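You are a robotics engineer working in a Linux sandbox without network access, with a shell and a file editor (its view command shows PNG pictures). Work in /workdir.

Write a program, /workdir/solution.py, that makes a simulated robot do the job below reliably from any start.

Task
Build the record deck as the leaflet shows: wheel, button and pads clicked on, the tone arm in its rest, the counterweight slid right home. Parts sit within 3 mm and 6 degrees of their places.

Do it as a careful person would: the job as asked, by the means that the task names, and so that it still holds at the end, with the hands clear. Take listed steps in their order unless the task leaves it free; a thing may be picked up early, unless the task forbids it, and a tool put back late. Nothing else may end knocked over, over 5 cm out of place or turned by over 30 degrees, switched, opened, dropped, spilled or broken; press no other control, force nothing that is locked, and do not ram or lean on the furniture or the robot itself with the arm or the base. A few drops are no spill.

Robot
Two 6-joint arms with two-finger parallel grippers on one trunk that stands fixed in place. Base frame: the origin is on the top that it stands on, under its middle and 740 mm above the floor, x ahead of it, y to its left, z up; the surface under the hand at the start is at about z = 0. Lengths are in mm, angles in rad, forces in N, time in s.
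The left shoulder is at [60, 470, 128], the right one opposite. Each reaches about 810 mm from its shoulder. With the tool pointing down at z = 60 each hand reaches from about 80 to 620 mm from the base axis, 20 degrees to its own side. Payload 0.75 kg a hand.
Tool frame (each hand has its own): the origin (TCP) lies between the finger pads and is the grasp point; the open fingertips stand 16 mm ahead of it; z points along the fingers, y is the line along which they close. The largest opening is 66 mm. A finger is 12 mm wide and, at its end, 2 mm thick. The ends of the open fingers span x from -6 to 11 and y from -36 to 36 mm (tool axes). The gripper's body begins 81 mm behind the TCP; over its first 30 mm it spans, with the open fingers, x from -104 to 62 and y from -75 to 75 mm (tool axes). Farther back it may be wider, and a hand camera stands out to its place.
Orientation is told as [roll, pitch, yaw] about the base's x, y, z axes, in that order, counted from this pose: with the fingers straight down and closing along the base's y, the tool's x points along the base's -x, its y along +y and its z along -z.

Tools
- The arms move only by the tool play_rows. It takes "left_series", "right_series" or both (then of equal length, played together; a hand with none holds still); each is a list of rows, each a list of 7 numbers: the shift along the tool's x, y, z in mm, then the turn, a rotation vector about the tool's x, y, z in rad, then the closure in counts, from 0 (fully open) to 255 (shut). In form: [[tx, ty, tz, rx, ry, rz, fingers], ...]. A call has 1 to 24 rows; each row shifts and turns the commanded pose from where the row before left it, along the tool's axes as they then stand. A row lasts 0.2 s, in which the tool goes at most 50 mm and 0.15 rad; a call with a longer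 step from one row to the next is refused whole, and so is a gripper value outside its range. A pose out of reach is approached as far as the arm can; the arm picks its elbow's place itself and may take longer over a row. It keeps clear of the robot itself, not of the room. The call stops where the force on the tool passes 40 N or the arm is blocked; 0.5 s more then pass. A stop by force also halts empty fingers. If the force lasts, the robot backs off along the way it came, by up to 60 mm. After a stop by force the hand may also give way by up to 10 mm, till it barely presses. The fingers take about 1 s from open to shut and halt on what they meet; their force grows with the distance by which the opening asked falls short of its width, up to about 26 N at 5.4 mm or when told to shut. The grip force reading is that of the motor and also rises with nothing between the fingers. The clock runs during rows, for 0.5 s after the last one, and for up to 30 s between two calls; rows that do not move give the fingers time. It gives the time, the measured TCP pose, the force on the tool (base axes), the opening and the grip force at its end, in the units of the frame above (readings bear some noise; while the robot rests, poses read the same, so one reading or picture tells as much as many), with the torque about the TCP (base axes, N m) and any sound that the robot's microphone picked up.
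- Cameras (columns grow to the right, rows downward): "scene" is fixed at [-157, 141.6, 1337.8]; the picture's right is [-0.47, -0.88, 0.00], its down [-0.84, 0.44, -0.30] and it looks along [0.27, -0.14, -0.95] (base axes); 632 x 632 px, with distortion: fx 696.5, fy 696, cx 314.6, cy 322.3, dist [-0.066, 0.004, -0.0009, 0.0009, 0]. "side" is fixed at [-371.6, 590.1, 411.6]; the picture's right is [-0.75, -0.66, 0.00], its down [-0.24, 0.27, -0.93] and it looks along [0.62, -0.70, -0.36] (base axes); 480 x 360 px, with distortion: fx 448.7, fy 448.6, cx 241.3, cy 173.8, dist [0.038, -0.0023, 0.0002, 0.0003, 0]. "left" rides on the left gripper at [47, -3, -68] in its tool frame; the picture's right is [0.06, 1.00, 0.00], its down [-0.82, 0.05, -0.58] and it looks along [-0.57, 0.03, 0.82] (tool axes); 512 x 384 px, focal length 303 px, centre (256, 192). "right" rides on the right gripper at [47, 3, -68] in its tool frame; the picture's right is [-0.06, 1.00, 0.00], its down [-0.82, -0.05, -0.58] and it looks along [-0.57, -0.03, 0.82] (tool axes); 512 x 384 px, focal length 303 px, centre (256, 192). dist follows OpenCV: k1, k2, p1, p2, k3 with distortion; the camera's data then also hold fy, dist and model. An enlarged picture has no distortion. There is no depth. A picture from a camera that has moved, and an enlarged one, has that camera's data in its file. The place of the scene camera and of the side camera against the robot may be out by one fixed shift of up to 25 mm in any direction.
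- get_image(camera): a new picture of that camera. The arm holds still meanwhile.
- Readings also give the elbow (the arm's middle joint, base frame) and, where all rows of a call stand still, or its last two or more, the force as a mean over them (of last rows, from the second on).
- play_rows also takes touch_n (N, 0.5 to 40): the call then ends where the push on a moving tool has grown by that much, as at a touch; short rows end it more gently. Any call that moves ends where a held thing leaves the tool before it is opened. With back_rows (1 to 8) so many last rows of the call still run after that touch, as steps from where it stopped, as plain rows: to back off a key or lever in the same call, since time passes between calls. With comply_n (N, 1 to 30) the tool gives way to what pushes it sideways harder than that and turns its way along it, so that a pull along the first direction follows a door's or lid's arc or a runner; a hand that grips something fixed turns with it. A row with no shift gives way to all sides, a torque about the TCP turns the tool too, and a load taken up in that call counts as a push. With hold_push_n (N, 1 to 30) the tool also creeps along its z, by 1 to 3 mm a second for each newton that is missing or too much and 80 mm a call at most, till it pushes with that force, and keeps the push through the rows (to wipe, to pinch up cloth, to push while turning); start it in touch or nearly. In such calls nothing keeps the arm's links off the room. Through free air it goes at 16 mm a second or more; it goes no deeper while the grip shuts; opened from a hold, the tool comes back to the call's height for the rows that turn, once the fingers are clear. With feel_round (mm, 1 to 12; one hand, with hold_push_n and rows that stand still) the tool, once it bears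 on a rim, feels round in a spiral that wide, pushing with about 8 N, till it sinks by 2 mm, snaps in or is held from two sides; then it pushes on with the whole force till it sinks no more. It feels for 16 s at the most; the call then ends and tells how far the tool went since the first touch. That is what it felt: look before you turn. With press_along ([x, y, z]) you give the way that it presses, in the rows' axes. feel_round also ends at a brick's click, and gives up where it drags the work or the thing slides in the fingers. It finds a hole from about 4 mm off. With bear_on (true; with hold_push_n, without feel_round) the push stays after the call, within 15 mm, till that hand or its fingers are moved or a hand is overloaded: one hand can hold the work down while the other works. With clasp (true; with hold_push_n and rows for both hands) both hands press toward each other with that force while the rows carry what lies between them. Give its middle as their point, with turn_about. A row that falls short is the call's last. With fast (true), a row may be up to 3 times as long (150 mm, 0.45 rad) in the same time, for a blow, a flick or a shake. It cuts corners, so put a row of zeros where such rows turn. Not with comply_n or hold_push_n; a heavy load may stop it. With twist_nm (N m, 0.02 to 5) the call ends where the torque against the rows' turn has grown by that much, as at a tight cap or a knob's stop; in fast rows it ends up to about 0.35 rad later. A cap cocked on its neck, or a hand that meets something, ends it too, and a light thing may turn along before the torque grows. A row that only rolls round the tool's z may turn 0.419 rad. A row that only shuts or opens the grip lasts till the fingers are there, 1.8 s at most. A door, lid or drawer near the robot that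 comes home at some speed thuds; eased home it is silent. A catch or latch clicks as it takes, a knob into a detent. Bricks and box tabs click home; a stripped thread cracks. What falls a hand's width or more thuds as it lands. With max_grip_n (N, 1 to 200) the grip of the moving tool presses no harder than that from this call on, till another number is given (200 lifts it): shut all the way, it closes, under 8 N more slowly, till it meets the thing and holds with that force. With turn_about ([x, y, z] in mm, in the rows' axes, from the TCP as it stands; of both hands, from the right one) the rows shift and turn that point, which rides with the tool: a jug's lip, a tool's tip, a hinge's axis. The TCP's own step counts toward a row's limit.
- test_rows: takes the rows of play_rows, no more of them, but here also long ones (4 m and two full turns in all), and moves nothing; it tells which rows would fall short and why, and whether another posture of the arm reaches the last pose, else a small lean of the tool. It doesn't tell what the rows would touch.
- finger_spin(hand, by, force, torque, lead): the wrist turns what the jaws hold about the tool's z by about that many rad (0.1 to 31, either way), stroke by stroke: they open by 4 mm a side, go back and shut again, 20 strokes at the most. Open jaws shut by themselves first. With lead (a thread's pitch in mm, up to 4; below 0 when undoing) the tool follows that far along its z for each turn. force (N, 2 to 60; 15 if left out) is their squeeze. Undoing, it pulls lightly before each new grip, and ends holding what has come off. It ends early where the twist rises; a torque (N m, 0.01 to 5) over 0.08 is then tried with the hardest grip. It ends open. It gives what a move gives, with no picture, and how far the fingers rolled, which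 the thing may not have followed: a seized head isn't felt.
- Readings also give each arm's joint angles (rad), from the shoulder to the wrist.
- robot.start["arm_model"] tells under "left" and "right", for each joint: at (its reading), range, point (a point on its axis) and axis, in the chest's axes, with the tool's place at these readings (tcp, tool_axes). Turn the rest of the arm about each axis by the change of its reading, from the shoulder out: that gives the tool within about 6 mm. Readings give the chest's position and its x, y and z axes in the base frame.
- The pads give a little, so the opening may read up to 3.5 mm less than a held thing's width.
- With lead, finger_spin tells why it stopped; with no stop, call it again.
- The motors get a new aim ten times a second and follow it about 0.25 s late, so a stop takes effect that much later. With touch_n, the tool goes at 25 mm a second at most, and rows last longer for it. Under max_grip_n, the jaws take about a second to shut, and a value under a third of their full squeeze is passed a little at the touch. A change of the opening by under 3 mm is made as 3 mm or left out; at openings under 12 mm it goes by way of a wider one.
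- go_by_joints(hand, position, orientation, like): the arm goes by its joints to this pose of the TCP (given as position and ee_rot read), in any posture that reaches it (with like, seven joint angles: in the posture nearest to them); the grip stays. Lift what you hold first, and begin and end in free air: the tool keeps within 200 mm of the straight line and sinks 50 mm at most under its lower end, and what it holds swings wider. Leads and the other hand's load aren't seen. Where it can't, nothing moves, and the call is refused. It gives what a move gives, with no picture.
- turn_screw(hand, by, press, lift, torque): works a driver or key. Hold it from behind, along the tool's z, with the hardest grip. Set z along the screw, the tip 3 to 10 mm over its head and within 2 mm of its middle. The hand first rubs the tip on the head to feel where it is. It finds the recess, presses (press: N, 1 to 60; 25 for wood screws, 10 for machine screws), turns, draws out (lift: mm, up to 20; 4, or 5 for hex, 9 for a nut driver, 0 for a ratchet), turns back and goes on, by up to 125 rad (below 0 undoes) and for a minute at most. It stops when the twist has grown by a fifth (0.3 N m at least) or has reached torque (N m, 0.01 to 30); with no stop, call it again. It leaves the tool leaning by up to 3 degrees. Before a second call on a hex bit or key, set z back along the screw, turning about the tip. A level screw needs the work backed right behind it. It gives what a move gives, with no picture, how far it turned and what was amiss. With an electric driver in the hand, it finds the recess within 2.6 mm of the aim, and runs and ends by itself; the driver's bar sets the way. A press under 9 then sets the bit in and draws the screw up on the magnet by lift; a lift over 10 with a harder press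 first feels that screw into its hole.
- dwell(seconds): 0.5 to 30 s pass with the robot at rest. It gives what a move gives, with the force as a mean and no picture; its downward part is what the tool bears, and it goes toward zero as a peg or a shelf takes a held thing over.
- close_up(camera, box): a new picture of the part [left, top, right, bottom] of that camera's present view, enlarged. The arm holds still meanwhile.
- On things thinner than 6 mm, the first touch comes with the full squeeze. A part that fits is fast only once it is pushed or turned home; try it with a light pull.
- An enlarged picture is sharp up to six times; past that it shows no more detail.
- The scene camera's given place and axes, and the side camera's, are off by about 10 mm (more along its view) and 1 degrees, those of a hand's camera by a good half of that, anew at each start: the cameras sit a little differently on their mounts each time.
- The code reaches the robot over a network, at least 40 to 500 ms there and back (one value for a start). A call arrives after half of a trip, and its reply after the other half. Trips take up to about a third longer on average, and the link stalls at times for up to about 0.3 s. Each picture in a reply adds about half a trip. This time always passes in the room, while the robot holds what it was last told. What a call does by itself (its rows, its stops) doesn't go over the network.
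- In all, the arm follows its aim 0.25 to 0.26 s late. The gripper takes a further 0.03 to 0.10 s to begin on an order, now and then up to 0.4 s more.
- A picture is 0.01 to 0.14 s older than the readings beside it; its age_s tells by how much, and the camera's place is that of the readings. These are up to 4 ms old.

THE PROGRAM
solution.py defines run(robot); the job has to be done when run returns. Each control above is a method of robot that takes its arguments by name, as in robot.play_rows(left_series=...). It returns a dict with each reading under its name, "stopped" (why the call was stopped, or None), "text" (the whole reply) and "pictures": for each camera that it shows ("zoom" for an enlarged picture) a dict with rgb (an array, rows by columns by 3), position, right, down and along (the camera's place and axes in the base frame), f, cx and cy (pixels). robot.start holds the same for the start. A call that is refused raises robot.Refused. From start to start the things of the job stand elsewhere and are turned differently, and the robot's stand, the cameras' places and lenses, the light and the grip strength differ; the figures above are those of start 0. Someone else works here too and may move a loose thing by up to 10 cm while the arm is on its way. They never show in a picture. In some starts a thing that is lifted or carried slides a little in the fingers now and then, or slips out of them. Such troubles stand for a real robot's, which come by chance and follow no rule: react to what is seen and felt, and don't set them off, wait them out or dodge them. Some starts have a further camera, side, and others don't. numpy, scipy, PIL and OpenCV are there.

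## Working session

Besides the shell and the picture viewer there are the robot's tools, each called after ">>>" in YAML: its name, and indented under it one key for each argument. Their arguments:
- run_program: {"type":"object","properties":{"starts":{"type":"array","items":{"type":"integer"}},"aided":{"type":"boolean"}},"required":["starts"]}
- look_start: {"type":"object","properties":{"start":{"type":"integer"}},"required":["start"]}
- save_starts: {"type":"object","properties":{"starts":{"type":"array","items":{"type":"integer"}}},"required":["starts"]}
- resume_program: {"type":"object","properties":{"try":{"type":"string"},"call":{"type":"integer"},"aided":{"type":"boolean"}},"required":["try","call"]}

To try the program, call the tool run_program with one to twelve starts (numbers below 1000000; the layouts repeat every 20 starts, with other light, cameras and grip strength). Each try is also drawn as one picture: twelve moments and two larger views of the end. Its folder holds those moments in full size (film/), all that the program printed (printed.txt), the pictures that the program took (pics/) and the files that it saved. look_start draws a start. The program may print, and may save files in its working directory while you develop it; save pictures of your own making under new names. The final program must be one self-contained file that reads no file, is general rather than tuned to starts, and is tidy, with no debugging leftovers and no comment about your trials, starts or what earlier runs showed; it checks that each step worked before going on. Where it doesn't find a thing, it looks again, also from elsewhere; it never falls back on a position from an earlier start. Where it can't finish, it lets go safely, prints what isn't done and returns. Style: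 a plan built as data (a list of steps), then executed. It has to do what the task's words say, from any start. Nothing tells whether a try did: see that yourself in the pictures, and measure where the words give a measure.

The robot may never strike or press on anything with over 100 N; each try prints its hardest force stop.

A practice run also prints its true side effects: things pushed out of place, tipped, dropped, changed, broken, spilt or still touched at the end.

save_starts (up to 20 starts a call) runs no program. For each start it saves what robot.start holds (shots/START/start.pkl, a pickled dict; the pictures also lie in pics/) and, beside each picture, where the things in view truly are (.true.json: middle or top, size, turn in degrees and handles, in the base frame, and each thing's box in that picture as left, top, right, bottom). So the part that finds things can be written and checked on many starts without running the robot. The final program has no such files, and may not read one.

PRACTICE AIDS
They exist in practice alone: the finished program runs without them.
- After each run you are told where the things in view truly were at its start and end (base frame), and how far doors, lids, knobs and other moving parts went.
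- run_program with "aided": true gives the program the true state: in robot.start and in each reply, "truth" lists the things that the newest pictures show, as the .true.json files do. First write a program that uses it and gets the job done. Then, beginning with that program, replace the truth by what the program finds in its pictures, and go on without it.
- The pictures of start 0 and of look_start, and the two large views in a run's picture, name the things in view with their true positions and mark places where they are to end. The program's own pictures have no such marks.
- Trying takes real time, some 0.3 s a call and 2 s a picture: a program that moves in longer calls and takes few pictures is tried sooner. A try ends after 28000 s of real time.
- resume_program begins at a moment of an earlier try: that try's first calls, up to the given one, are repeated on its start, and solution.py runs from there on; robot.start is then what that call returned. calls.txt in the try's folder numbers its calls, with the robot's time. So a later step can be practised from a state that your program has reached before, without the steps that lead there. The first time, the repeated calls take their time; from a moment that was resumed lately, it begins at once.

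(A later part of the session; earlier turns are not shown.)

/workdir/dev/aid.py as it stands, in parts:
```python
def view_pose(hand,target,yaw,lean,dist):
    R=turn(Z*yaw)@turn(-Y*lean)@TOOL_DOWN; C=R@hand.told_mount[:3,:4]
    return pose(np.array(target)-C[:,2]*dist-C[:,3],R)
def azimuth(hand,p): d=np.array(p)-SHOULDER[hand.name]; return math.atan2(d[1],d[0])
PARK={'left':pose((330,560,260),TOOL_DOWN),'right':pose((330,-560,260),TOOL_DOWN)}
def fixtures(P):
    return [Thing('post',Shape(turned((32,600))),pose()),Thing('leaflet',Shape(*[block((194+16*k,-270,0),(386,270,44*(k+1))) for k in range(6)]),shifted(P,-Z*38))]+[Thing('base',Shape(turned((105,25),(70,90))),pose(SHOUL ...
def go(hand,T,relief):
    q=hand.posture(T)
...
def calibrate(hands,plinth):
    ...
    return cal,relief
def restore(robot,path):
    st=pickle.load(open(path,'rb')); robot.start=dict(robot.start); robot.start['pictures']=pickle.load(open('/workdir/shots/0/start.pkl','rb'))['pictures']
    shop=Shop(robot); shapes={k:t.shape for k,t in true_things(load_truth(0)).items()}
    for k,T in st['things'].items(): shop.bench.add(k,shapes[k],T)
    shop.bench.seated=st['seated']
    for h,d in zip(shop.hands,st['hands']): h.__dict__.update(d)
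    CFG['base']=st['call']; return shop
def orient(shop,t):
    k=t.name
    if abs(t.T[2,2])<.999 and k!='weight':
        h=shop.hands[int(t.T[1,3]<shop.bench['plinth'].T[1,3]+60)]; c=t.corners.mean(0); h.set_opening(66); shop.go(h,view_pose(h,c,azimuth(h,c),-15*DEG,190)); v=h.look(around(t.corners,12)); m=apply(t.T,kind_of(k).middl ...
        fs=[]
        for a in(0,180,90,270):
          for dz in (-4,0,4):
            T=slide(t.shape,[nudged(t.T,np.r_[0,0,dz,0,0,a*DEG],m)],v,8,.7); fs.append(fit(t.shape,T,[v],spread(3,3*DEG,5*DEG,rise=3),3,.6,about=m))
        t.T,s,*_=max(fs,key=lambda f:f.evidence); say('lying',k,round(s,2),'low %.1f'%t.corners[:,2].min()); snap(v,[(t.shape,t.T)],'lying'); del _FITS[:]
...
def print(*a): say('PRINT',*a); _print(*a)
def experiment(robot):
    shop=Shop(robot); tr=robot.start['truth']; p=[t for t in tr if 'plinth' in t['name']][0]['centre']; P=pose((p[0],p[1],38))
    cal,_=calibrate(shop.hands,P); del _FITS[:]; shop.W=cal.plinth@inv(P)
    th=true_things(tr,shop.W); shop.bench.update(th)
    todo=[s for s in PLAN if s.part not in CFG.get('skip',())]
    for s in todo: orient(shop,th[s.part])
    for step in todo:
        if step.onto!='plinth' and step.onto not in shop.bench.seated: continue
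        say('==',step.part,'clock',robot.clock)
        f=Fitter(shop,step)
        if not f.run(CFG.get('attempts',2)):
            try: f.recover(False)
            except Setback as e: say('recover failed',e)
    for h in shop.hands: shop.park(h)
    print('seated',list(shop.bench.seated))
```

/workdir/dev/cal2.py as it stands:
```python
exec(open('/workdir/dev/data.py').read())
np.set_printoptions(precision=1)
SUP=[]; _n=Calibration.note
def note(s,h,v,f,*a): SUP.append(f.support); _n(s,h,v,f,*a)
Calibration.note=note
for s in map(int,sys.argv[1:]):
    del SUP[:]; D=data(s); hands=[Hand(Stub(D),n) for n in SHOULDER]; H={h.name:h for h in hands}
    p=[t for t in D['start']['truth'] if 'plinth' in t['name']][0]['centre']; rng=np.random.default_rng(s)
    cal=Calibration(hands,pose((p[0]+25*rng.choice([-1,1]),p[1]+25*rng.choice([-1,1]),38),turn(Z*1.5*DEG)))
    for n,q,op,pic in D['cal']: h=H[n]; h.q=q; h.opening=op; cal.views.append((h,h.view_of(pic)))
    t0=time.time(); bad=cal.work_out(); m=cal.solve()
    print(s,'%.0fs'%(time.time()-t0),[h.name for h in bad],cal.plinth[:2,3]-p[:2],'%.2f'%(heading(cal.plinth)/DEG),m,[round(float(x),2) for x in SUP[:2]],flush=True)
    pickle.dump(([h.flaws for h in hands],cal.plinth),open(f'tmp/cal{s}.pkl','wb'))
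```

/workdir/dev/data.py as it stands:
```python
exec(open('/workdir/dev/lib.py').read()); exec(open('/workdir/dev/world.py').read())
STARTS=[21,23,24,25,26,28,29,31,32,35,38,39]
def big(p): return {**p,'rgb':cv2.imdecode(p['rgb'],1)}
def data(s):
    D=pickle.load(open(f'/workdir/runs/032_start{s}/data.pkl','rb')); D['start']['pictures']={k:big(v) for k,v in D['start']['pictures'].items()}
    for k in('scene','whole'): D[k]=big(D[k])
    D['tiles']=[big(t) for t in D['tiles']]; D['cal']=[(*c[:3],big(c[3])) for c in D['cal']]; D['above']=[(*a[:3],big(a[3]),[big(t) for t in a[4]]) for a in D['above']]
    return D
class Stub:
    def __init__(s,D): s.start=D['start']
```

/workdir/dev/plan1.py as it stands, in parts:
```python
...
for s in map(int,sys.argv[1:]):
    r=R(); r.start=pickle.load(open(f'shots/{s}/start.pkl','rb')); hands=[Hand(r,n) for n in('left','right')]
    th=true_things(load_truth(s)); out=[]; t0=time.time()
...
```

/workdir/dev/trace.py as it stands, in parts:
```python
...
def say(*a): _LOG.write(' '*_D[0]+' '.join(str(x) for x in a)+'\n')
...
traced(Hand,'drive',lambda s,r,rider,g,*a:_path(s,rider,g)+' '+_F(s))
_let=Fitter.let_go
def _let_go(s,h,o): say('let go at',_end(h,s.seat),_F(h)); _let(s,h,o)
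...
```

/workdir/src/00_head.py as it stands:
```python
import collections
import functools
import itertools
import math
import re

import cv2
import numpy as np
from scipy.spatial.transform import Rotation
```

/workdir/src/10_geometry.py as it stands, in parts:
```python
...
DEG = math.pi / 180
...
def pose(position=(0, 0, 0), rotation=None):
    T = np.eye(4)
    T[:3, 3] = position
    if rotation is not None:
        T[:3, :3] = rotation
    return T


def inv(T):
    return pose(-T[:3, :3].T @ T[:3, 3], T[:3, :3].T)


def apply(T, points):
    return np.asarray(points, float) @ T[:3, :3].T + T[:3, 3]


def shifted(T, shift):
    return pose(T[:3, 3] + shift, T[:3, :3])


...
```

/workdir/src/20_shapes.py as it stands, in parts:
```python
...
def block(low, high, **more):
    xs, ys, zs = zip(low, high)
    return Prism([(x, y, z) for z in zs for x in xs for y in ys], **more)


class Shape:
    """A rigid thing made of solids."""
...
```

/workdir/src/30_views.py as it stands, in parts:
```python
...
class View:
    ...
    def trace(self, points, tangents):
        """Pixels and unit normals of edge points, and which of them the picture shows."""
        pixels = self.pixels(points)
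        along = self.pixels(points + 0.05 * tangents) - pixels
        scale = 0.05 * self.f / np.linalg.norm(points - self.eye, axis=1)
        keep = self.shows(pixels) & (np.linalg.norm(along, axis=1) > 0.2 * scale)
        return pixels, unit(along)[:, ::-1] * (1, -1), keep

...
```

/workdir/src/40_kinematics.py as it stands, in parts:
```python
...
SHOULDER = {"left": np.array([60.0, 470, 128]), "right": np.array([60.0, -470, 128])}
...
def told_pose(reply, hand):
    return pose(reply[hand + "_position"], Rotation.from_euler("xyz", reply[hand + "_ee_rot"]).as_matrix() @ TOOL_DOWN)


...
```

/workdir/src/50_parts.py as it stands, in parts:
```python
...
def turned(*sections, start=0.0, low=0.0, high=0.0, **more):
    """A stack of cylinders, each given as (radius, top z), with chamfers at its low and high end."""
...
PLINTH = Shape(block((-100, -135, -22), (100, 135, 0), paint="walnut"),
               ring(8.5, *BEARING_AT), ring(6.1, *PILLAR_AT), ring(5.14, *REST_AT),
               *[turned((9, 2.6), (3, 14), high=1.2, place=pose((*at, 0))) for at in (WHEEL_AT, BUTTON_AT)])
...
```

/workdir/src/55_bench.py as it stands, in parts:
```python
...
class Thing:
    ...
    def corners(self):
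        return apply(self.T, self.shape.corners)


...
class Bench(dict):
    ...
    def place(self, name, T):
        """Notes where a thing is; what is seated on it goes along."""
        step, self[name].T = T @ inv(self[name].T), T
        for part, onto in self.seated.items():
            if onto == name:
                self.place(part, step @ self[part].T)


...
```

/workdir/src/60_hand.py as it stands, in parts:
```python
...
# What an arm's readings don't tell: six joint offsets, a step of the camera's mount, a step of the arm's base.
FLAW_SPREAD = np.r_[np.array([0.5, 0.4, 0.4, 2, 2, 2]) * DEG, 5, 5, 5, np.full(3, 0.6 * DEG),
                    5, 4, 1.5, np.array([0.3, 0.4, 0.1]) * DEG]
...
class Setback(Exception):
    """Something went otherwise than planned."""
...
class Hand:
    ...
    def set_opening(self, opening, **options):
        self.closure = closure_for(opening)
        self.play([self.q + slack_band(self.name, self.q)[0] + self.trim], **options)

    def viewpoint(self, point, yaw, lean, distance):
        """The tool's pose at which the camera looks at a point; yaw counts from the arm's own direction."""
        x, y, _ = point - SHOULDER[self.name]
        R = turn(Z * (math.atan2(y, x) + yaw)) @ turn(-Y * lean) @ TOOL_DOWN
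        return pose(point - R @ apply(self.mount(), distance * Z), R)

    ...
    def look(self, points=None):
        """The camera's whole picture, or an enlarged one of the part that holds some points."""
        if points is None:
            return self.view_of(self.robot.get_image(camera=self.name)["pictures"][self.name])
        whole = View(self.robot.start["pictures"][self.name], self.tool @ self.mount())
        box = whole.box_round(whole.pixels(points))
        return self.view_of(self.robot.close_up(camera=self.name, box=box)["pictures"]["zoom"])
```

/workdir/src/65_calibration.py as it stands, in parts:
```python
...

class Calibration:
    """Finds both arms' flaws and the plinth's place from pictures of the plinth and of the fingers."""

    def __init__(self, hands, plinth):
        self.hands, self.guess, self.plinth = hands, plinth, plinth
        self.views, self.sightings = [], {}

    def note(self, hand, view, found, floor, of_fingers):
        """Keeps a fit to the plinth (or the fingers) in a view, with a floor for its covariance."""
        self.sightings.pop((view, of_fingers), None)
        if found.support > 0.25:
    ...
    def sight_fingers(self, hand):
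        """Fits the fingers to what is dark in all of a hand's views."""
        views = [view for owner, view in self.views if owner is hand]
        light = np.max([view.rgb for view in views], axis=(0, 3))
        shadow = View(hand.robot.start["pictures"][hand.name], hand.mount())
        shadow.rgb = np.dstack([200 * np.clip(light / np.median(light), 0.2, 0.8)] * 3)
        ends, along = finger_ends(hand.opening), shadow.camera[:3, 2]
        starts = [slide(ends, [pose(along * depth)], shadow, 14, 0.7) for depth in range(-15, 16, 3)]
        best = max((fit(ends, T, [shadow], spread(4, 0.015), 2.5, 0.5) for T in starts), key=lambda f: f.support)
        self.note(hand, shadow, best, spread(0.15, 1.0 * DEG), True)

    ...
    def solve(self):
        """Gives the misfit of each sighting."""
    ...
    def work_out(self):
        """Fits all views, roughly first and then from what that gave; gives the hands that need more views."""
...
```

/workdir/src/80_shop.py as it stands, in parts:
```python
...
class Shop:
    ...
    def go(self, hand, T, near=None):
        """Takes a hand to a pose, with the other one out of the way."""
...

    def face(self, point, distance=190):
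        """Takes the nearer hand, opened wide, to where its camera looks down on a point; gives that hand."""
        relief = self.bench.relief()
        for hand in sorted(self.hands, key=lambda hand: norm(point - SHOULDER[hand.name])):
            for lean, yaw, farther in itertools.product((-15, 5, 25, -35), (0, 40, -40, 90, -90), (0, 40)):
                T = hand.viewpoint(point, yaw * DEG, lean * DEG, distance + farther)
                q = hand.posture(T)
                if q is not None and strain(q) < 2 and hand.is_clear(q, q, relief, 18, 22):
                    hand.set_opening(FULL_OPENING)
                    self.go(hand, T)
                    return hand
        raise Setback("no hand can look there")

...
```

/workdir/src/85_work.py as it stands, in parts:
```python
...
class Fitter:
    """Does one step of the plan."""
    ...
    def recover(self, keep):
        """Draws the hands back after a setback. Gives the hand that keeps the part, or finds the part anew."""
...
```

View /workdir/tmp/m.png

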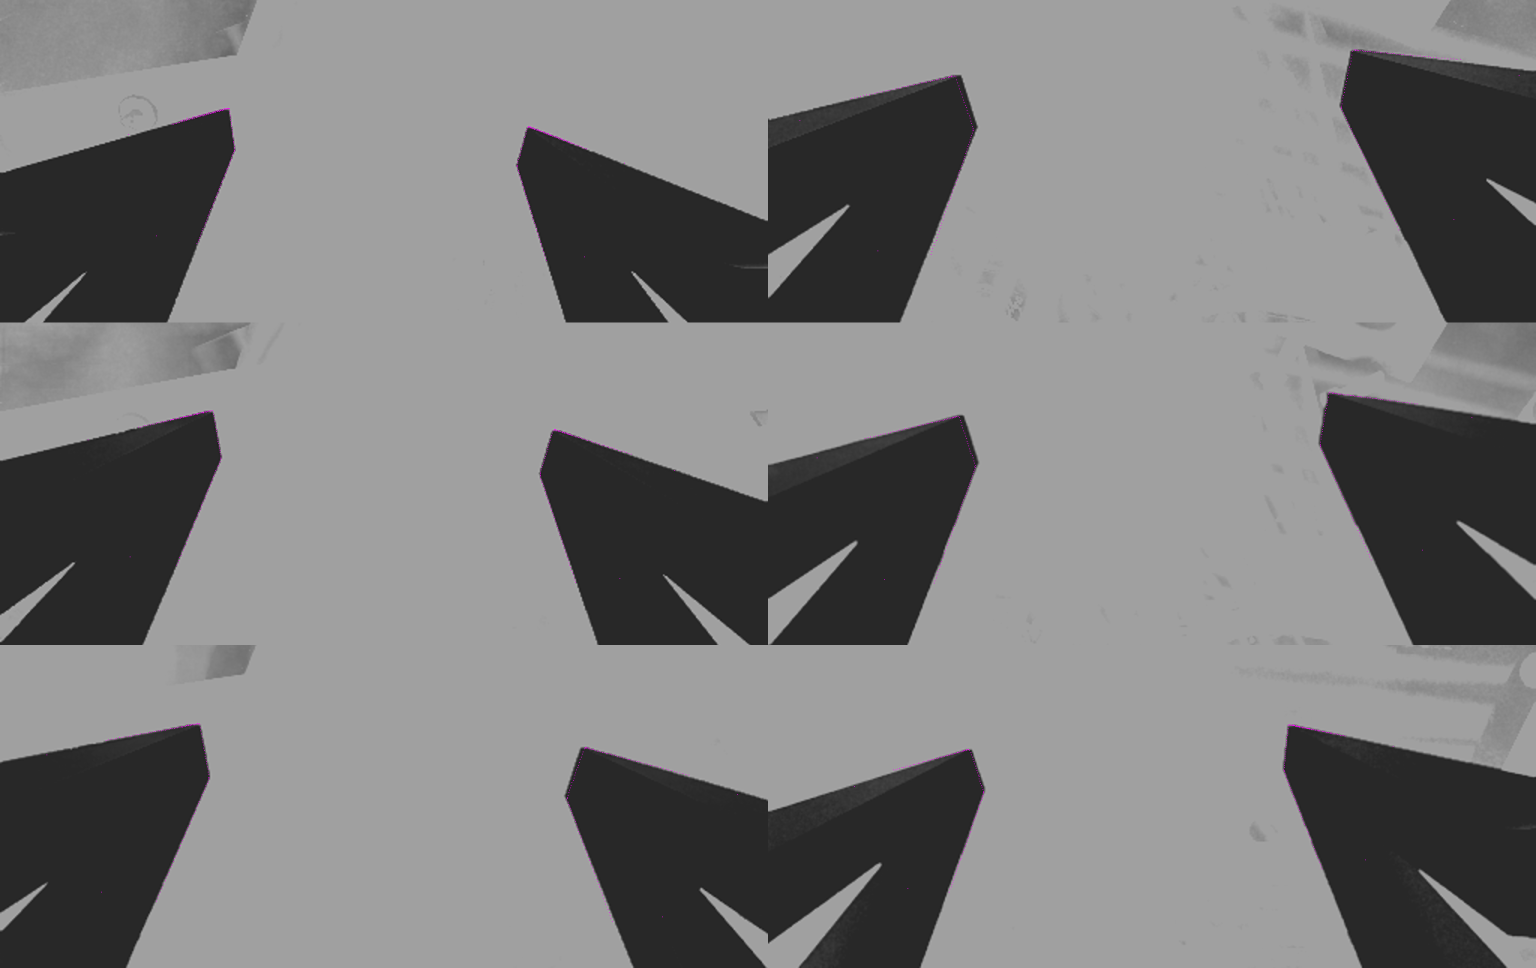

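```bash
cd /workdir; python3 - <<'E'
import pickle,numpy as np
for n in('left','right'):
    P=np.array([pickle.load(open(f'shots/{s}/start.pkl','rb'))[n+'_position'] for s in range(20)]); print(n,P.min(0),P.max(0))
def sub(path,old,new,count=1):
    s=open(path).read(); assert s.count(old)>=1,(path,old); open(path,'w').write(s.replace(old,new,count))
sub('src/65_calibration.py','range(-15, 16, 3)','range(-21, 22, 3)')
sub('src/65_calibration.py','''

class Calibration:''','''

# Each view: the point of the plinth that the left hand looks at (the right one: mirrored), yaw, lean and distance.
CALIBRATION_VIEWS = [((0, 30), 0, 0, 280), ((-10, 60), 50, -5, 250), ((0, 30), -50, 0, 260),
                     ((10, -30), 0, 25, 300), ((0, 90), 20, -15, 260), ((0, -40), -10, 5, 250)]


class Calibration:''')
sub('src/60_hand.py','DEG, 5, 5, 5, np.full','DEG, 6, 6, 6, np.full')
sub('src/80_shop.py','''    def face(self''','''    def calibrate(self):
        """Has each hand look at the plinth from several sides, and from more of them while its views disagree."""
        calibration, unsure = Calibration(self.hands, self.bench["plinth"].T), self.hands
        for farther in (0, 30, 60):
            for hand, ((x, y), yaw, lean, distance) in itertools.product(unsure, CALIBRATION_VIEWS):
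                point = apply(self.bench["plinth"].T, (x, y if hand.name == "left" else -y, 0))
                with contextlib.suppress(Setback):
                    self.go(hand, hand.viewpoint(point, (yaw + farther / 3) * DEG, lean * DEG, distance + farther))
                    calibration.views.append((hand, hand.look()))
            unsure = calibration.work_out()
            if not unsure:
                self.bench.place("plinth", calibration.plinth)
                return
        raise Setback("the hands' cameras can't be calibrated")

    def face(self''')
sub('src/00_head.py','import collections\n','import collections\nimport contextlib\n')
s=open('dev/aid.py').read()
a=s.index('def view_pose'); b=s.index('def restore')
s=s[:a]+'''def fixtures(P):
    return [Thing('post',Shape(turned((32,600))),pose()),Thing('leaflet',Shape(*[block((194+16*k,-270,0),(386,270,44*(k+1))) for k in range(6)]),shifted(P,-Z*38))]+[Thing(n+' base',Shape(turned((105,25),(70,90))),pose(SHOULDER[n]*(1,1,0))) for n in SHOULDER]
'''+s[b:]
s=s.replace("h=shop.hands[int(t.T[1,3]<shop.bench['plinth'].T[1,3]+60)]; c=t.corners.mean(0); h.set_opening(66); shop.go(h,view_pose(h,c,azimuth(h,c),-15*DEG,190));","h=shop.face(t.corners.mean(0));")
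s=s.replace("""    cal,_=calibrate(shop.hands,P); del _FITS[:]; shop.W=cal.plinth@inv(P)
""","""    for t in fixtures(P)+[Thing('all',Shape(block((-200,-480,0),(290,480,85))),shifted(P,-Z*38)),Thing('plinth',PLINTH,P)]: shop.bench[t.name]=t
    shop.calibrate(); del _FITS[:]; shop.W=shop.bench['plinth'].T@inv(P); del shop.bench['all']
""")
s=s.replace("""            try: f.recover(False)
""","""            try: f.is_on=False; f.recover(False)
""")
open('dev/aid.py','w').write(s)
s=open('dev/trace.py').read()
s=s.replace("_let=Fitter.let_go","_wo=Calibration.work_out\ndef _wo2(s): r=_wo(s); say('cal',s.solve(),[h.name for h in r]); del _FITS[:]; return r\nCalibration.work_out=_wo2\n_let=Fitter.let_go")
open('dev/trace.py','w').write(s)
s=open('dev/world.py').read()
open('dev/world.py','w').write(s)
E
echo '{"pkl":1,"attempts":3}' > dev/cfg.json; ./build.sh dev/world.py dev/trace.py dev/aid.py
```

```text
left [ 2.839e+02 -1.000e-01  2.270e+02] [396.8 470.2 290.7]
right [ 269.4 -393.7  229.5] [ 415.4 -169.4  356. ]
1841 solution.py
```

>>> run_program:
  starts: [0,13,2,7]
  aided: true

```text
start 0: the program ran to its end; ended at 1361 s after 815 calls; force stops 0; side effects: none; picture: runs/033_start0/film.png
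truly, at the start (base frame, mm): brass bearing middle [186.0, -220.0, 24.0], turned -107.0 degrees; platter spindle middle [419.0, -274.0, 45.0], turned -104.0 degrees; spoked platter middle [340.0, 250.0, 31.0], turned -90.0 degrees; arm pillar middle [434.0, -340.0, 44.0], turned 39.0 degrees; arm rest middle [395.0, -235.0, 44.0], turned -90.0 degrees; silver tone arm middle [306.0, -375.0, 30.0], turned -90.0 degrees; counterweight middle [357.0, -269.0, 19.0], turned 109.0 degrees; drive wheel middle [131.0, -294.0, 12.0], turned 165.0 degrees; cream start button middle [322.0, -310.0, 17.0], turned -84.0 degrees; red record pad middle [151.0, 316.0, 10.0], turned 73.0 degrees; red record pad middle [42.0, 289.0, 6.0], turned -117.0 degrees; red record pad middle [204.0, 147.0, 14.0], turned -2.0 degrees; record deck plinth middle [270.0, -30.0, 26.0], turned -90.0 degrees; leaflet middle [562.0, 11.0, 133.0], turned -90.0 degrees; parts board middle [300.0, -310.0, 17.0], turned -90.0 degrees; parts board middle [300.0, 250.0, 14.0], turned -90.0 degrees
truly, at the end (base frame, mm): brass bearing middle [270.0, 6.0, 32.0], turned -135.0 degrees; platter spindle middle [271.0, 6.0, 52.0], turned 5.0 degrees; spoked platter middle [271.0, 6.0, 66.0], turned -93.0 degrees; arm pillar middle [315.0, -125.0, 52.0], turned 79.0 degrees; arm rest middle [235.0, -125.0, 52.0], turned -91.0 degrees; silver tone arm middle [261.0, -124.0, 84.0], turned -90.0 degrees; counterweight middle [332.0, -125.0, 84.0], turned -91.0 degrees; drive wheel middle [341.0, 76.0, 56.0], turned -72.0 degrees; cream start button middle [191.0, -86.0, 50.0], turned -25.0 degrees; red record pad middle [246.0, 56.0, 76.0], turned -164.0 degrees; red record pad middle [327.0, 3.0, 76.0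], turned 150.0 degrees; red record pad middle [240.0, -41.0, 77.0], turned -19.0 degrees; parts board middle [300.0, -310.0, 17.0], turned -90.0 degrees; parts board middle [299.0, 250.0, 14.0], turned -90.0 degrees
pad 1: it isn't on its seat
pad 1: it doesn't go home
pad 1: it doesn't go home
pad 2: it doesn't go home
pad 2: it isn't on its seat
pad 2: it doesn't go home
pad 3: it doesn't go home
pad 3: it isn't on its seat
pad 3: it doesn't go home
weight: it isn't on its seat
seated ['bearing', 'spindle', 'wheel', 'button', 'platter', 'rest', 'pillar', 'tone arm', 'weight']

start 13: the program ran to its end; ended at 1247 s after 725 calls; force stops 0; side effects: none; picture: runs/033_start13/film.png
truly, at the start (base frame, mm): brass bearing middle [208.0, -161.0, 24.0], turned -78.0 degrees; platter spindle middle [418.0, -245.0, 45.0], turned 21.0 degrees; spoked platter middle [340.0, 300.0, 31.0], turned -90.0 degrees; arm pillar middle [328.0, -165.0, 44.0], turned -56.0 degrees; arm rest middle [402.0, -200.0, 44.0], turned -92.0 degrees; silver tone arm middle [309.0, -337.0, 30.0], turned -92.0 degrees; counterweight middle [341.0, -263.0, 19.0], turned 139.0 degrees; drive wheel middle [138.0, -209.0, 12.0], turned -30.0 degrees; cream start button middle [285.0, -266.0, 17.0], turned -92.0 degrees; red record pad middle [222.0, 314.0, 14.0], turned 32.0 degrees; red record pad middle [165.0, 298.0, 14.0], turned 93.0 degrees; red record pad middle [164.0, 229.0, 14.0], turned -27.0 degrees; record deck plinth middle [270.0, 20.0, 26.0], turned -90.0 degrees; parts board middle [305.0, -272.0, 17.0], turned -92.0 degrees; leaflet middle [564.0, 29.0, 133.0], turned -90.0 degrees; parts board middle [300.0, 300.0, 14.0], turned -90.0 degrees
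truly, at the end (base frame, mm): brass bearing middle [270.0, 55.0, 32.0], turned -73.0 degrees; platter spindle middle [271.0, 56.0, 52.0], turned 27.0 degrees; spoked platter middle [271.0, 56.0, 66.0], turned 35.0 degrees; arm pillar middle [315.0, -75.0, 52.0], turned -34.0 degrees; arm rest middle [235.0, -75.0, 52.0], turned 91.0 degrees; silver tone arm middle [261.0, -74.0, 84.0], turned -91.0 degrees; counterweight middle [331.0, -75.0, 84.0], turned -90.0 degrees; drive wheel middle [341.0, 126.0, 56.0], turned -135.0 degrees; cream start button middle [191.0, -36.0, 50.0], turned -59.0 degrees; red record pad middle [238.0, 102.0, 76.0], turned 106.0 degrees; red record pad middle [327.0, 62.0, 76.0], turned -91.0 degrees; red record pad middle [269.0, -12.0, 49.0], turned 147.0 degrees; parts board middle [300.0, 301.0, 14.0], turned -90.0 degrees; parts board middle [305.0, -272.0, 17.0], turned -92.0 degrees
platter: the spindle isn't where it was
pad 1: it doesn't go home
pad 1: it isn't on its seat
pad 1: it doesn't go home
pad 2: it isn't on its seat
pad 2: it doesn't go home
pad 2: it isn't on its seat
pad 3: it isn't on its seat
pad 3: it isn't on its seat
pad 3: no hand can take it
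seated ['bearing', 'spindle', 'wheel', 'button', 'platter', 'rest', 'pillar', 'tone arm', 'weight']

start 2: the program ran to its end; ended at 161 s after 78 calls; force stops 1, the hardest at 41 N; side effects: none; picture: runs/033_start2/film.png
truly, at the start (base frame, mm): brass bearing middle [200.0, -160.0, 16.0], turned 125.0 degrees; platter spindle middle [291.0, -144.0, 37.0], turned -46.0 degrees; spoked platter middle [374.0, 287.0, 31.0], turned -91.0 degrees; arm pillar middle [474.0, -246.0, 44.0], turned -102.0 degrees; arm rest middle [445.0, -185.0, 44.0], turned -90.0 degrees; silver tone arm middle [356.0, -325.0, 30.0], turned -90.0 degrees; counterweight middle [409.0, -290.0, 19.0], turned 155.0 degrees; drive wheel middle [237.0, -214.0, 20.0], turned -32.0 degrees; cream start button middle [385.0, -237.0, 17.0], turned 107.0 degrees; red record pad middle [236.0, 385.0, 14.0], turned 117.0 degrees; red record pad middle [204.0, 303.0, 14.0], turned 114.0 degrees; red record pad middle [208.0, 229.0, 14.0], turned -114.0 degrees; record deck plinth middle [320.0, 20.0, 26.0], turned -90.0 degrees; parts board middle [350.0, -260.0, 17.0], turned -90.0 degrees; leaflet middle [610.0, 20.0, 133.0], turned -90.0 degrees; parts board middle [334.0, 288.0, 14.0], turned -91.0 degrees
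truly, at the end (base frame, mm): brass bearing middle [320.0, 55.0, 32.0], turned 98.0 degrees; platter spindle middle [291.0, -144.0, 37.0], turned -46.0 degrees; spoked platter middle [374.0, 287.0, 31.0], turned -91.0 degrees; arm pillar middle [474.0, -246.0, 44.0], turned -102.0 degrees; arm rest middle [445.0, -185.0, 44.0], turned -90.0 degrees; silver tone arm middle [356.0, -325.0, 30.0], turned -90.0 degrees; counterweight middle [409.0, -290.0, 19.0], turned 155.0 degrees; drive wheel middle [237.0, -214.0, 20.0], turned -32.0 degrees; cream start button middle [385.0, -237.0, 17.0], turned 107.0 degrees; red record pad middle [204.0, 303.0, 14.0], turned 114.0 degrees; red record pad middle [208.0, 229.0, 14.0], turned -114.0 degrees; record deck plinth middle [320.0, 20.0, 26.0], turned -90.0 degrees; parts board middle [334.0, 288.0, 14.0], turned -91.0 degrees; leaflet middle [610.0, 20.0, 133.0], turned -90.0 degrees; parts board middle [350.0, -260.0, 17.0], turned -90.0 degrees
bearing: stopped in row 7 (left hand): the force on the tool passed its limit at 41 N (the readings are from after the stop); the commanded pose is now the measured one
FAILED                                        ^^^^^^
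  File "solution.py", line 789, in held
    return self.tool @ self.load_pose
           ~~~~~~~~~~^~~~~~~~~~~~~~~~
ValueError: matmul: Input operand 1 does not have enough dimensions (has 0, gufunc core with signature (n?,k),(k,m?)->(n?,m?) requires 1)

start 7: the program ran to its end; ended at 1420 s after 791 calls; force stops 2, the hardest at 42 N; side effects: none; picture: runs/033_start7/film.png
truly, at the start (base frame, mm): brass bearing middle [210.0, -190.0, 24.0], turned 162.0 degrees; platter spindle middle [350.0, -172.0, 45.0], turned -159.0 degrees; spoked platter middle [389.0, 292.0, 31.0], turned -90.0 degrees; arm pillar middle [367.0, -237.0, 44.0], turned -165.0 degrees; arm rest middle [437.0, -193.0, 44.0], turned -89.0 degrees; silver tone arm middle [350.0, -334.0, 30.0], turned -89.0 degrees; counterweight middle [460.0, -285.0, 19.0], turned -172.0 degrees; drive wheel middle [187.0, -232.0, 12.0], turned 76.0 degrees; cream start button middle [331.0, -292.0, 17.0], turned 70.0 degrees; red record pad middle [233.0, 376.0, 14.0], turned -148.0 degrees; red record pad middle [90.0, 287.0, 6.0], turned -62.0 degrees; red record pad middle [212.0, 233.0, 14.0], turned -114.0 degrees; record deck plinth middle [320.0, 20.0, 26.0], turned -90.0 degrees; parts board middle [349.0, 292.0, 14.0], turned -90.0 degrees; leaflet middle [610.0, 32.0, 133.0], turned -90.0 degrees; parts board middle [343.0, -269.0, 17.0], turned -89.0 degrees
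truly, at the end (base frame, mm): platter spindle middle [320.0, 56.0, 52.0], turned -151.0 degrees; spoked platter middle [321.0, 56.0, 66.0], turned -95.0 degrees; arm pillar middle [365.0, -75.0, 52.0], turned -147.0 degrees; arm rest middle [285.0, -75.0, 52.0], turned -89.0 degrees; silver tone arm middle [311.0, -75.0, 84.0], turned -90.0 degrees; counterweight middle [382.0, -75.0, 84.0], turned 90.0 degrees; drive wheel middle [391.0, 126.0, 56.0], turned -119.0 degrees; cream start button middle [241.0, -36.0, 50.0], turned 57.0 degrees; red record pad middle [297.0, 107.0, 76.0], turned -168.0 degrees; red record pad middle [377.0, 51.0, 76.0], turned -81.0 degrees; red record pad middle [295.0, 14.0, 80.0], turned -177.0 degrees; parts board middle [349.0, 292.0, 14.0], turned -90.0 degrees; parts board middle [343.0, -269.0, 17.0], turned -89.0 degrees
button: stopped in row 7 (right hand): the force on the tool passed its limit at 42 N (the readings are from after the stop); the commanded pose is now the measured one
button: stopped in row 4 (right hand): the force on the tool passed its limit at 41 N (the readings are from after the stop); the commanded pose is now the measured one
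pad 1: it doesn't go home
pad 1: it doesn't go home
pad 1: it doesn't go home
pad 2: it isn't on its seat
pad 2: it doesn't go home
pad 2: it doesn't go home
pad 3: it isn't on its seat
pad 3: it isn't on its seat
pad 3: it isn't on its seat
seated ['bearing', 'spindle', 'wheel', 'button', 'platter', 'rest', 'pillar', 'tone arm', 'weight']
```

```bash
cd /workdir
grep -n -A32 '== pad 1' runs/033_start0/log.txt | cut -c1-330
```

```text
72:== pad 1 clock 338.8
73- confirm #200 s0.66 d(0.7 -0.9 -0.2 -0.2 -0.9 -0.2) v39  
74- inspect #205 s0.33 h0 d(-0.6 0.9 0.4 -1.5 0.2 -0.7) v40 open 19.2 
75-take #205  left cost 7.8 lean 24 w22 op40 short0 tool(-0.8 0.0 16.3) 
76-refit #208 s0.54 d(-0.7 0.9 -0.0 -0.0 0.0 0.3) v42  
77-inspect #211 s0.39 h0 d(-0.0 0.1 -0.0 -0.0 -0.0 0.0) v43 open 19.2 
78- settle #214  (-0.7 -0.2 6.1) (-0.0 0.1 6.4) 
79- inspect #216 s0.69 h1 d(-0.7 -0.5 -0.2 -0.6 1.3 0.1) v44 open 20.6 
80-slip_on #216  True (0.4 -0.6 -4.7) F(0.7 0.0 -1.9) 
81-drive #217  (0.8 -0.1 -0.2) F(0.5 -1.1 0.8) 
82-let go at (-0.7 0.2 -0.2) rot(2.1 1.6 -179.9) F(0.5 -1.1 0.8)
83-standing_out #220 s0.73 d(0.5 -0.4 -0.5 -1.2 0.4 0.0) v45 -0.5 
84- settle #226  (1.9 0.6 6.5) (0.5 0.4 6.5) (-0.0 0.4 6.6) 
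85- drive #229  (-1.1 -0.2 6.9) (0.2 -0.5 2.3) (-1.5 -0.7 -0.1) F(0.9 1.1 2.3) 
86-press #230   
87-standing_out #231 s0.69 d(1.2 0.2 -0.6 -1.1 0.6 -0.0) v46 -0.6 
88- settle #235  (-0.4 -0.2 6.9) 
89- drive #239  (-1.1 -0.0 6.5) (-1.5 -0.3 1.7) (-1.2 0.1 0.4) (-1.8 -0.3 -1.1)3 F(-1.1 1.9 2.6) 
90-press #240   
91-standing_out #241 s0.68 d(2.0 -0.1 -0.5 -1.1 0.3 0.0) v47 -0.5 
92- settle #247  (-0.8 -0.4 6.7) (0.6 0.1 6.8) (0.2 0.2 7.0) 
93- drive #250  (-0.6 0.1 7.4) (-1.6 0.3 1.7) (-1.0 0.6 0.0) F(0.2 0.4 1.8) 
94-press #251   
95-standing_out #252 s0.69 d(2.1 -0.1 -0.5 -1.0 0.3 0.0) v48 None 
96-PRINT pad 1: it isn't on its seat
97-located pad 1 [243.9  54.6  69. ]
98- confirm #259 s0.61 d(0.2 -0.2 1.0 -0.7 -0.4 -0.0) v49  
99- inspect #264 s0.58 h0 d(0.7 -0.3 -0.2 -0.4 0.0 0.1) v50 open 20.8 
100-take #264  left cost 7.1 lean 12 w22 op40 short0 tool(4.8 0.0 9.7) 
101-refit #267 s0.62 d(-0.0 -0.9 0.0 -0.0 -0.0 -2.4) v52  
102-inspect #270 s0.58 h0 d(0.0 -0.0 -0.0 -0.0 -0.0 0.0) v53 open 20.8 
103- settle #272  (-0.2 0.0 6.3) 
104- inspect #274 s0.58 h0 d(-0.0 0.0 0.0 0.1 0.0 0.0) v54 open 20.8 
```

View /workdir/runs/033_start0/film.png

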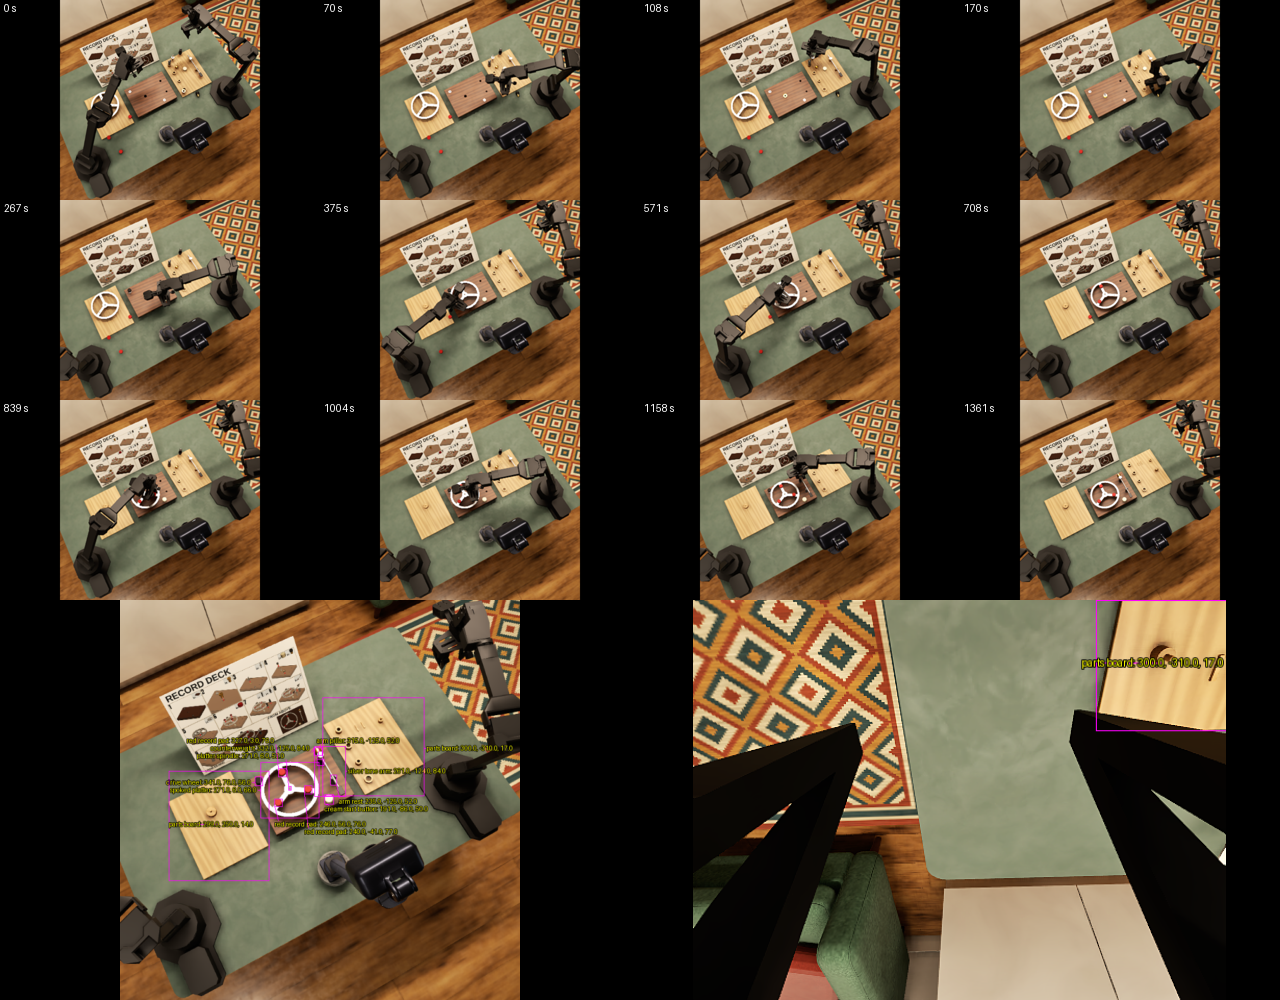

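```bash
cd /workdir; for s in 0 13 7; do echo "-- $s"; grep -n 'heard\|^== \|stopped' runs/033_start$s/log.txt | cut -c1-130 | head -34; done; grep -A9 '== platter' runs/033_start0/log.txt | cut -c1-300; grep -A12 '== wheel' runs/033_start0/log.txt | cut -c1-300
```

```text
-- 0
6:== bearing clock 58.8
18:== spindle clock 96.3
30:== wheel clock 156.5
39: # 122 play_rows | heard: snap
43:== button clock 208.7
52: # 152 play_rows | heard: snap
60:== platter clock 285.1
72:== pad 1 clock 338.8
138:== pad 2 clock 596.2
196:== pad 3 clock 795.6
262:== rest clock 1043.2
274:== pillar clock 1083.8
286:== tone arm clock 1133.3
298:== weight clock 1172.2
-- 13
4:== bearing clock 53.1
16:== spindle clock 107.0
32:== wheel clock 213.1
41: # 153 play_rows | heard: snap
45:== button clock 273.9
58:  # 198 play_rows | heard: snap
62:== platter clock 349.2
77:== pad 1 clock 411.5
135:== pad 2 clock 639.6
197:== pad 3 clock 891.7
234:== rest clock 1035.0
246:== pillar clock 1080.5
258:== tone arm clock 1131.9
270:== weight clock 1174.4
-- 7
4:== bearing clock 54.7
16:== spindle clock 97.3
28:== wheel clock 163.5
43: # 132 play_rows | heard: snap
47:== button clock 271.5
56: # 161 play_rows | heard: snap
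61:  # 178 play_rows | stopped in row 7 (right hand): the force on the tool passed its limit at 42 N (the readings are from after 
62: drive #178  (-0.2 0.4 8.1) (-0.2 0.5 5.7) (-0.1 0.5 5.7)3 (-0.1 0.5 5.8)8 (-0.1 0.3 5.7)13 (-0.1 0.2 5.8)18 (-0.2 0.1 5.9)23 (
63:press #178   !! stopped in row 7 (right hand): the force on the tool passed its limit at 42 N (t
64:PRINT button: stopped in row 7 (right hand): the force on the tool passed its limit at 42 N (the readings are from after the st
69:  # 201 play_rows | stopped in row 4 (right hand): the force on the tool passed its limit at 41 N (the readings are from after 
70: drive #201  (-0.7 0.9 9.2) (-0.7 0.8 5.7) (-0.6 0.7 5.6)2 (-0.6 0.6 5.7)7 (-0.6 0.4 5.7)12 (-0.6 0.3 5.8)17 (-0.7 0.1 6.0)22 (
71:press #201   !! stopped in row 4 (right hand): the force on the tool passed its limit at 41 N (t
72:PRINT button: stopped in row 4 (right hand): the force on the tool passed its limit at 41 N (the readings are from after the st
80:== platter clock 428.2
92:== pad 1 clock 493.1
148:== pad 2 clock 734.6
214:== pad 3 clock 1052.6
260:== rest clock 1217.2
272:== pillar clock 1271.1
284:== tone arm clock 1309.3
296:== weight clock 1346.8
== platter clock 285.1
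 confirm #174 s0.75 d(-0.4 -0.4 0.9 -0.1 0.1 -0.2) v32  
 inspect #179 s0.71 h0 d(-0.1 -0.6 -0.3 0.3 0.2 0.5) v33 open 15.6 
take #179  left cost 3.5 lean 0 w15 op33 short0 tool(24.0 0.0 11.1) 
refit #183 s0.44 d(1.1 0.5 0.0 -0.0 0.0 -0.0) v35  
inspect #186 s0.69 h0 d(-0.0 -0.0 -0.1 0.1 0.0 -0.0) v36 open 15.6 
 settle #188  (-0.0 -0.1 1.4) 
 inspect #190 s0.71 h1 d(0.0 0.0 -0.0 0.0 0.1 0.2) v37 open 15.6 
slip_on #190  True (1.6 -0.3 -9.0) F(1.1 -2.4 -3.8) 
drive #194  (0.9 0.2 20.7) (0.2 0.3 12.5) (0.4 0.3 5.5) (0.3 0.8 -0.9) F(-1.0 0.2 -2.3) 
== wheel clock 156.5
 confirm #99 s0.70 d(0.3 0.7 0.8 0.3 0.8 -0.0) v17  
 inspect #104 s0.52 h2 d(-0.4 -0.6 -0.4 -0.1 -0.3 1.3) v18 open 21.6 
take #104  right cost 9.5 lean 50 w23 op41 short0 tool(8.7 0.0 23.9) 
refit #108 s0.56 d(0.2 0.4 0.0 0.0 0.0 0.1) v20  
inspect #112 s0.69 h1 d(-0.5 0.0 -0.9 -0.9 1.2 -0.0) v21 open 21.6 
 settle #115  (-0.3 0.6 4.8) (-0.1 -0.1 5.0) 
 inspect #117 s0.67 h0 d(0.0 0.0 0.0 -0.0 0.0 0.0) v22 open 21.6 
slip_on #117  True (0.2 -0.7 -4.6) F(0.4 0.9 -0.1) 
 # 122 play_rows | heard: snap
drive #122  (0.1 0.1 3.1) (0.1 0.2 1.8) (0.0 0.2 1.6)3 (0.1 0.3 1.4)8 (0.3 0.4 0.3)13 F(1.6 -1.0 14.0) 
let go at (-0.2 -0.4 0.3) rot(-2.0 1.2 -75.5) F(1.6 -1.0 14.0)
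standing_out #125 s0.71 d(0.2 -0.2 0.9 -0.2 0.2 0.0) v23 0.9 
```

```bash
cd /workdir; for s in 0 13 7 2; do echo "-- $s"; awk '/^== /{p=$2" "$3; printf "\n%s:",p} /^standing_out/{printf " %s[%s]",$(NF),$3} /^press|^squeeze/{printf " P"} /heard/{printf " CLICK"} /^PRINT/{printf " !"} /^slip_on/{printf " slip%s",substr($3,1,1)}' runs/033_start$s/log.txt | cut -c1-200; echo; done; sed -n 47,79p runs/033_start7/log.txt | cut -c1-260
```

```text
-- 0

bearing clock: slipT -0.1[s0.77]
spindle clock: slipT 0.9[s0.78]
wheel clock: slipT CLICK 0.9[s0.71]
button clock: slipT CLICK 1.1[s0.70] P 1.1[s0.73]
platter clock: slipT -0.2[s0.75]
pad 1: slipT -0.5[s0.73] P -0.6[s0.69] P -0.5[s0.68] P None[s0.69] ! slipT -0.7[s0.65] P -0.7[s0.68] P -0.6[s0.67] P -0.4[s0.67] ! -0.2[s0.71] P -0.6[s0.68] P -0.7[s0.67] P -0.5[s0.69] !
pad 2: slipF slipT 0.3[s0.71] P 0.3[s0.66] P 0.2[s0.67] P 0.0[s0.67] ! None[s0.65] ! slipT 0.2[s0.71] P 0.2[s0.68] P 0.5[s0.67] P 0.1[s0.68] !
pad 3: slipF slipT 0.7[s0.70] P 0.1[s0.70] P 0.4[s0.71] P 0.3[s0.72] ! 0.6[s0.70] P 0.4[s0.71] P None[s0.69] ! slipT 0.5[s0.71] P 0.3[s0.72] P 0.6[s0.71] P 0.7[s0.72] !
rest clock: slipT -0.6[s0.59]
pillar clock: slipT -0.3[s0.72]
tone arm: slipT 0.2[s0.63]
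weight clock: slipT None[s0.06] ! slipT 14.5[s0.75] P 0.3[s0.71] !

-- 13

bearing clock: slipT -0.0[s0.78]
spindle clock: slipT 1.2[s0.73] P 0.8[s0.76]
wheel clock: slipT CLICK 0.7[s0.65]
button clock: slipT 2.8[s0.74] CLICK P 1.5[s0.75]
platter clock: ! slipT -0.1[s0.79]
pad 1: slipT 0.6[s0.72] P -0.1[s0.72] P -0.3[s0.71] P -0.3[s0.70] ! -0.1[s0.76] P None[s0.71] ! slipT -0.3[s0.70] P -0.3[s0.70] P -0.1[s0.70] P -0.3[s0.71] !
pad 2: slipT 0.8[s0.67] P -0.2[s0.68] P None[s0.17] ! slipT 0.2[s0.75] P 0.0[s0.69] P -0.3[s0.69] P -0.1[s0.69] ! -0.1[s0.73] P -0.3[s0.69] P 0.1[s0.69] P None[s0.18] !
pad 3: slipT 0.9[s0.73] P None[s0.19] ! slipT None[s0.07] ! !
rest clock: slipT -0.3[s0.62]
pillar clock: slipT -0.7[s0.75]
tone arm: slipT 0.0[s0.70]
weight clock: slipT 16.4[s0.68] P -0.1[s0.75] !

-- 7

bearing clock: slipT -0.7[s0.76]
spindle clock: slipT 0.5[s0.76]
wheel clock: slipT CLICK 0.4[s0.69]
button clock: slipT CLICK 1.1[s0.72] P ! 2.1[s0.70] P ! 1.3[s0.71] P 1.0[s0.72]
platter clock: slipT 0.4[s0.73]
pad 1: slipT 1.3[s0.67] P -0.3[s0.65] P -0.1[s0.67] P -0.3[s0.65] ! 0.0[s0.69] P 0.1[s0.67] P 0.0[s0.67] P 0.0[s0.64] ! -0.0[s0.70] P -0.2[s0.66] P 0.1[s0.67] P 0.1[s0.67] !
pad 2: slipT 0.7[s0.65] P 0.2[s0.66] P 0.5[s0.65] P None[s0.64] ! slipT 0.7[s0.69] P 0.0[s0.65] P 0.4[s0.64] P 0.4[s0.64] ! 0.4[s0.63] P 0.3[s0.65] P 0.3[s0.64] P 0.5[s0.66] !
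pad 3: slipT None[s0.67] ! slipT 1.0[s0.66] P None[s0.14] ! slipT None[s0.13] !
rest clock: slipT -1.2[s0.64]
pillar clock: slipT -0.7[s0.73]
tone arm: slipT -0.5[s0.72]
weight clock: slipT 2.8[s0.83] P 0.2[s0.76] !

-- 2

bearing clock: slipT 5.4[s0.71] P ! !

== button clock 271.5
 confirm #140 s0.71 d(-0.8 0.3 0.4 -0.1 0.1 0.0) v26  
 inspect #145 s0.59 h0 d(-1.8 0.4 -0.6 0.1 0.4 0.3) v27 open 23.8 
take #145  right cost 4.9 lean 0 w26 op44 short0 tool(3.0 0.0 16.5) 
refit #149 s0.67 d(1.3 -0.2 -0.0 -0.0 -0.0 -0.0) v29  
inspect #151 s0.69 h0 d(-0.0 -0.0 0.0 -0.0 0.0 0.0) v30 open 23.8 
 settle #153  (-0.2 -0.2 7.1) 
 inspect #155 s0.71 h0 d(-0.0 -0.0 0.0 -0.0 0.0 -0.0) v31 open 23.8 
slip_on #155  True (-0.3 1.0 -3.0) F(-1.4 -2.5 -1.4) 
 # 161 play_rows | heard: snap
drive #161  (-0.1 0.7 5.7) (0.1 0.7 2.1) (0.2 0.8 2.1)2 (0.3 0.7 2.0)7 (0.3 0.6 1.9)12 (-0.1 0.4 0.9)17 F(2.0 0.4 19.7) 
let go at (-0.5 -0.1 0.9) rot(-0.6 1.3 75.2) F(2.0 0.4 19.7)
standing_out #164 s0.72 d(-0.3 -0.0 1.1 -0.3 0.2 0.0) v32 1.1 
 settle #170  (-0.6 0.8 5.1) (-0.5 0.3 5.5) (-0.0 -0.2 5.5) 
  # 178 play_rows | stopped in row 7 (right hand): the force on the tool passed its limit at 42 N (the readings are from after the stop); the commanded pose is now the measured one
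 drive #178  (-0.2 0.4 8.1) (-0.2 0.5 5.7) (-0.1 0.5 5.7)3 (-0.1 0.5 5.8)8 (-0.1 0.3 5.7)13 (-0.1 0.2 5.8)18 (-0.2 0.1 5.9)23 (0.1 0.6 5.6)28 F(0.6 1.7 1.8) !! stopped in row 7 (right hand): the force on the tool passed its limit at 42 N (t
press #178   !! stopped in row 7 (right hand): the force on the tool passed its limit at 42 N (t
PRINT button: stopped in row 7 (right hand): the force on the tool passed its limit at 42 N (the readings are from after the stop); the commanded pose is now the measured one
let go at (-0.2 2.7 16.6) rot(-0.2 1.2 75.4) F(1.1 3.7 2.4)
face #184   
standing_out #185 s0.70 d(-0.4 0.1 2.1 -0.3 0.1 0.0) v33 2.1 
 settle #192  (0.7 0.4 6.2) (0.5 -0.2 6.5) (0.6 -0.2 6.7) (0.1 -0.1 7.0) 
  # 201 play_rows | stopped in row 4 (right hand): the force on the tool passed its limit at 41 N (the readings are from after the stop); the commanded pose is now the measured one
 drive #201  (-0.7 0.9 9.2) (-0.7 0.8 5.7) (-0.6 0.7 5.6)2 (-0.6 0.6 5.7)7 (-0.6 0.4 5.7)12 (-0.6 0.3 5.8)17 (-0.7 0.1 6.0)22 (-0.6 -0.1 6.0)27 (-0.3 0.5 5.7)30 F(1.0 0.9 2.4) !! stopped in row 4 (right hand): the force on the tool passed its limit at 41 N (t
press #201   !! stopped in row 4 (right hand): the force on the tool passed its limit at 41 N (t
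PRINT button: stopped in row 4 (right hand): the force on the tool passed its limit at 41 N (the readings are from after the stop); the commanded pose is now the measured one
let go at (-0.5 1.8 16.9) rot(-0.2 1.1 75.5) F(-0.4 -2.7 -1.8)
face #207   
standing_out #208 s0.71 d(-0.1 -0.0 1.3 -0.3 0.1 0.0) v34 1.3 
 settle #214  (0.0 0.7 5.7) (0.3 -0.3 5.8) (-0.2 0.0 6.2) 
 drive #223  (0.0 -0.1 7.8) (0.8 0.1 5.5) (0.4 0.0 5.5)3 (0.4 -0.2 5.6)8 (0.3 -0.3 5.7)13 (0.3 -0.4 5.7)18 (0.8 -0.4 6.1)23 (0.8 -0.5 6.2)29 (0.8 -0.6 6.2)30 F(-1.0 -3.2 31.0) 
press #224   
standing_out #225 s0.72 d(-0.1 0.2 1.0 -0.3 -0.3 0.0) v35 1.0 
```

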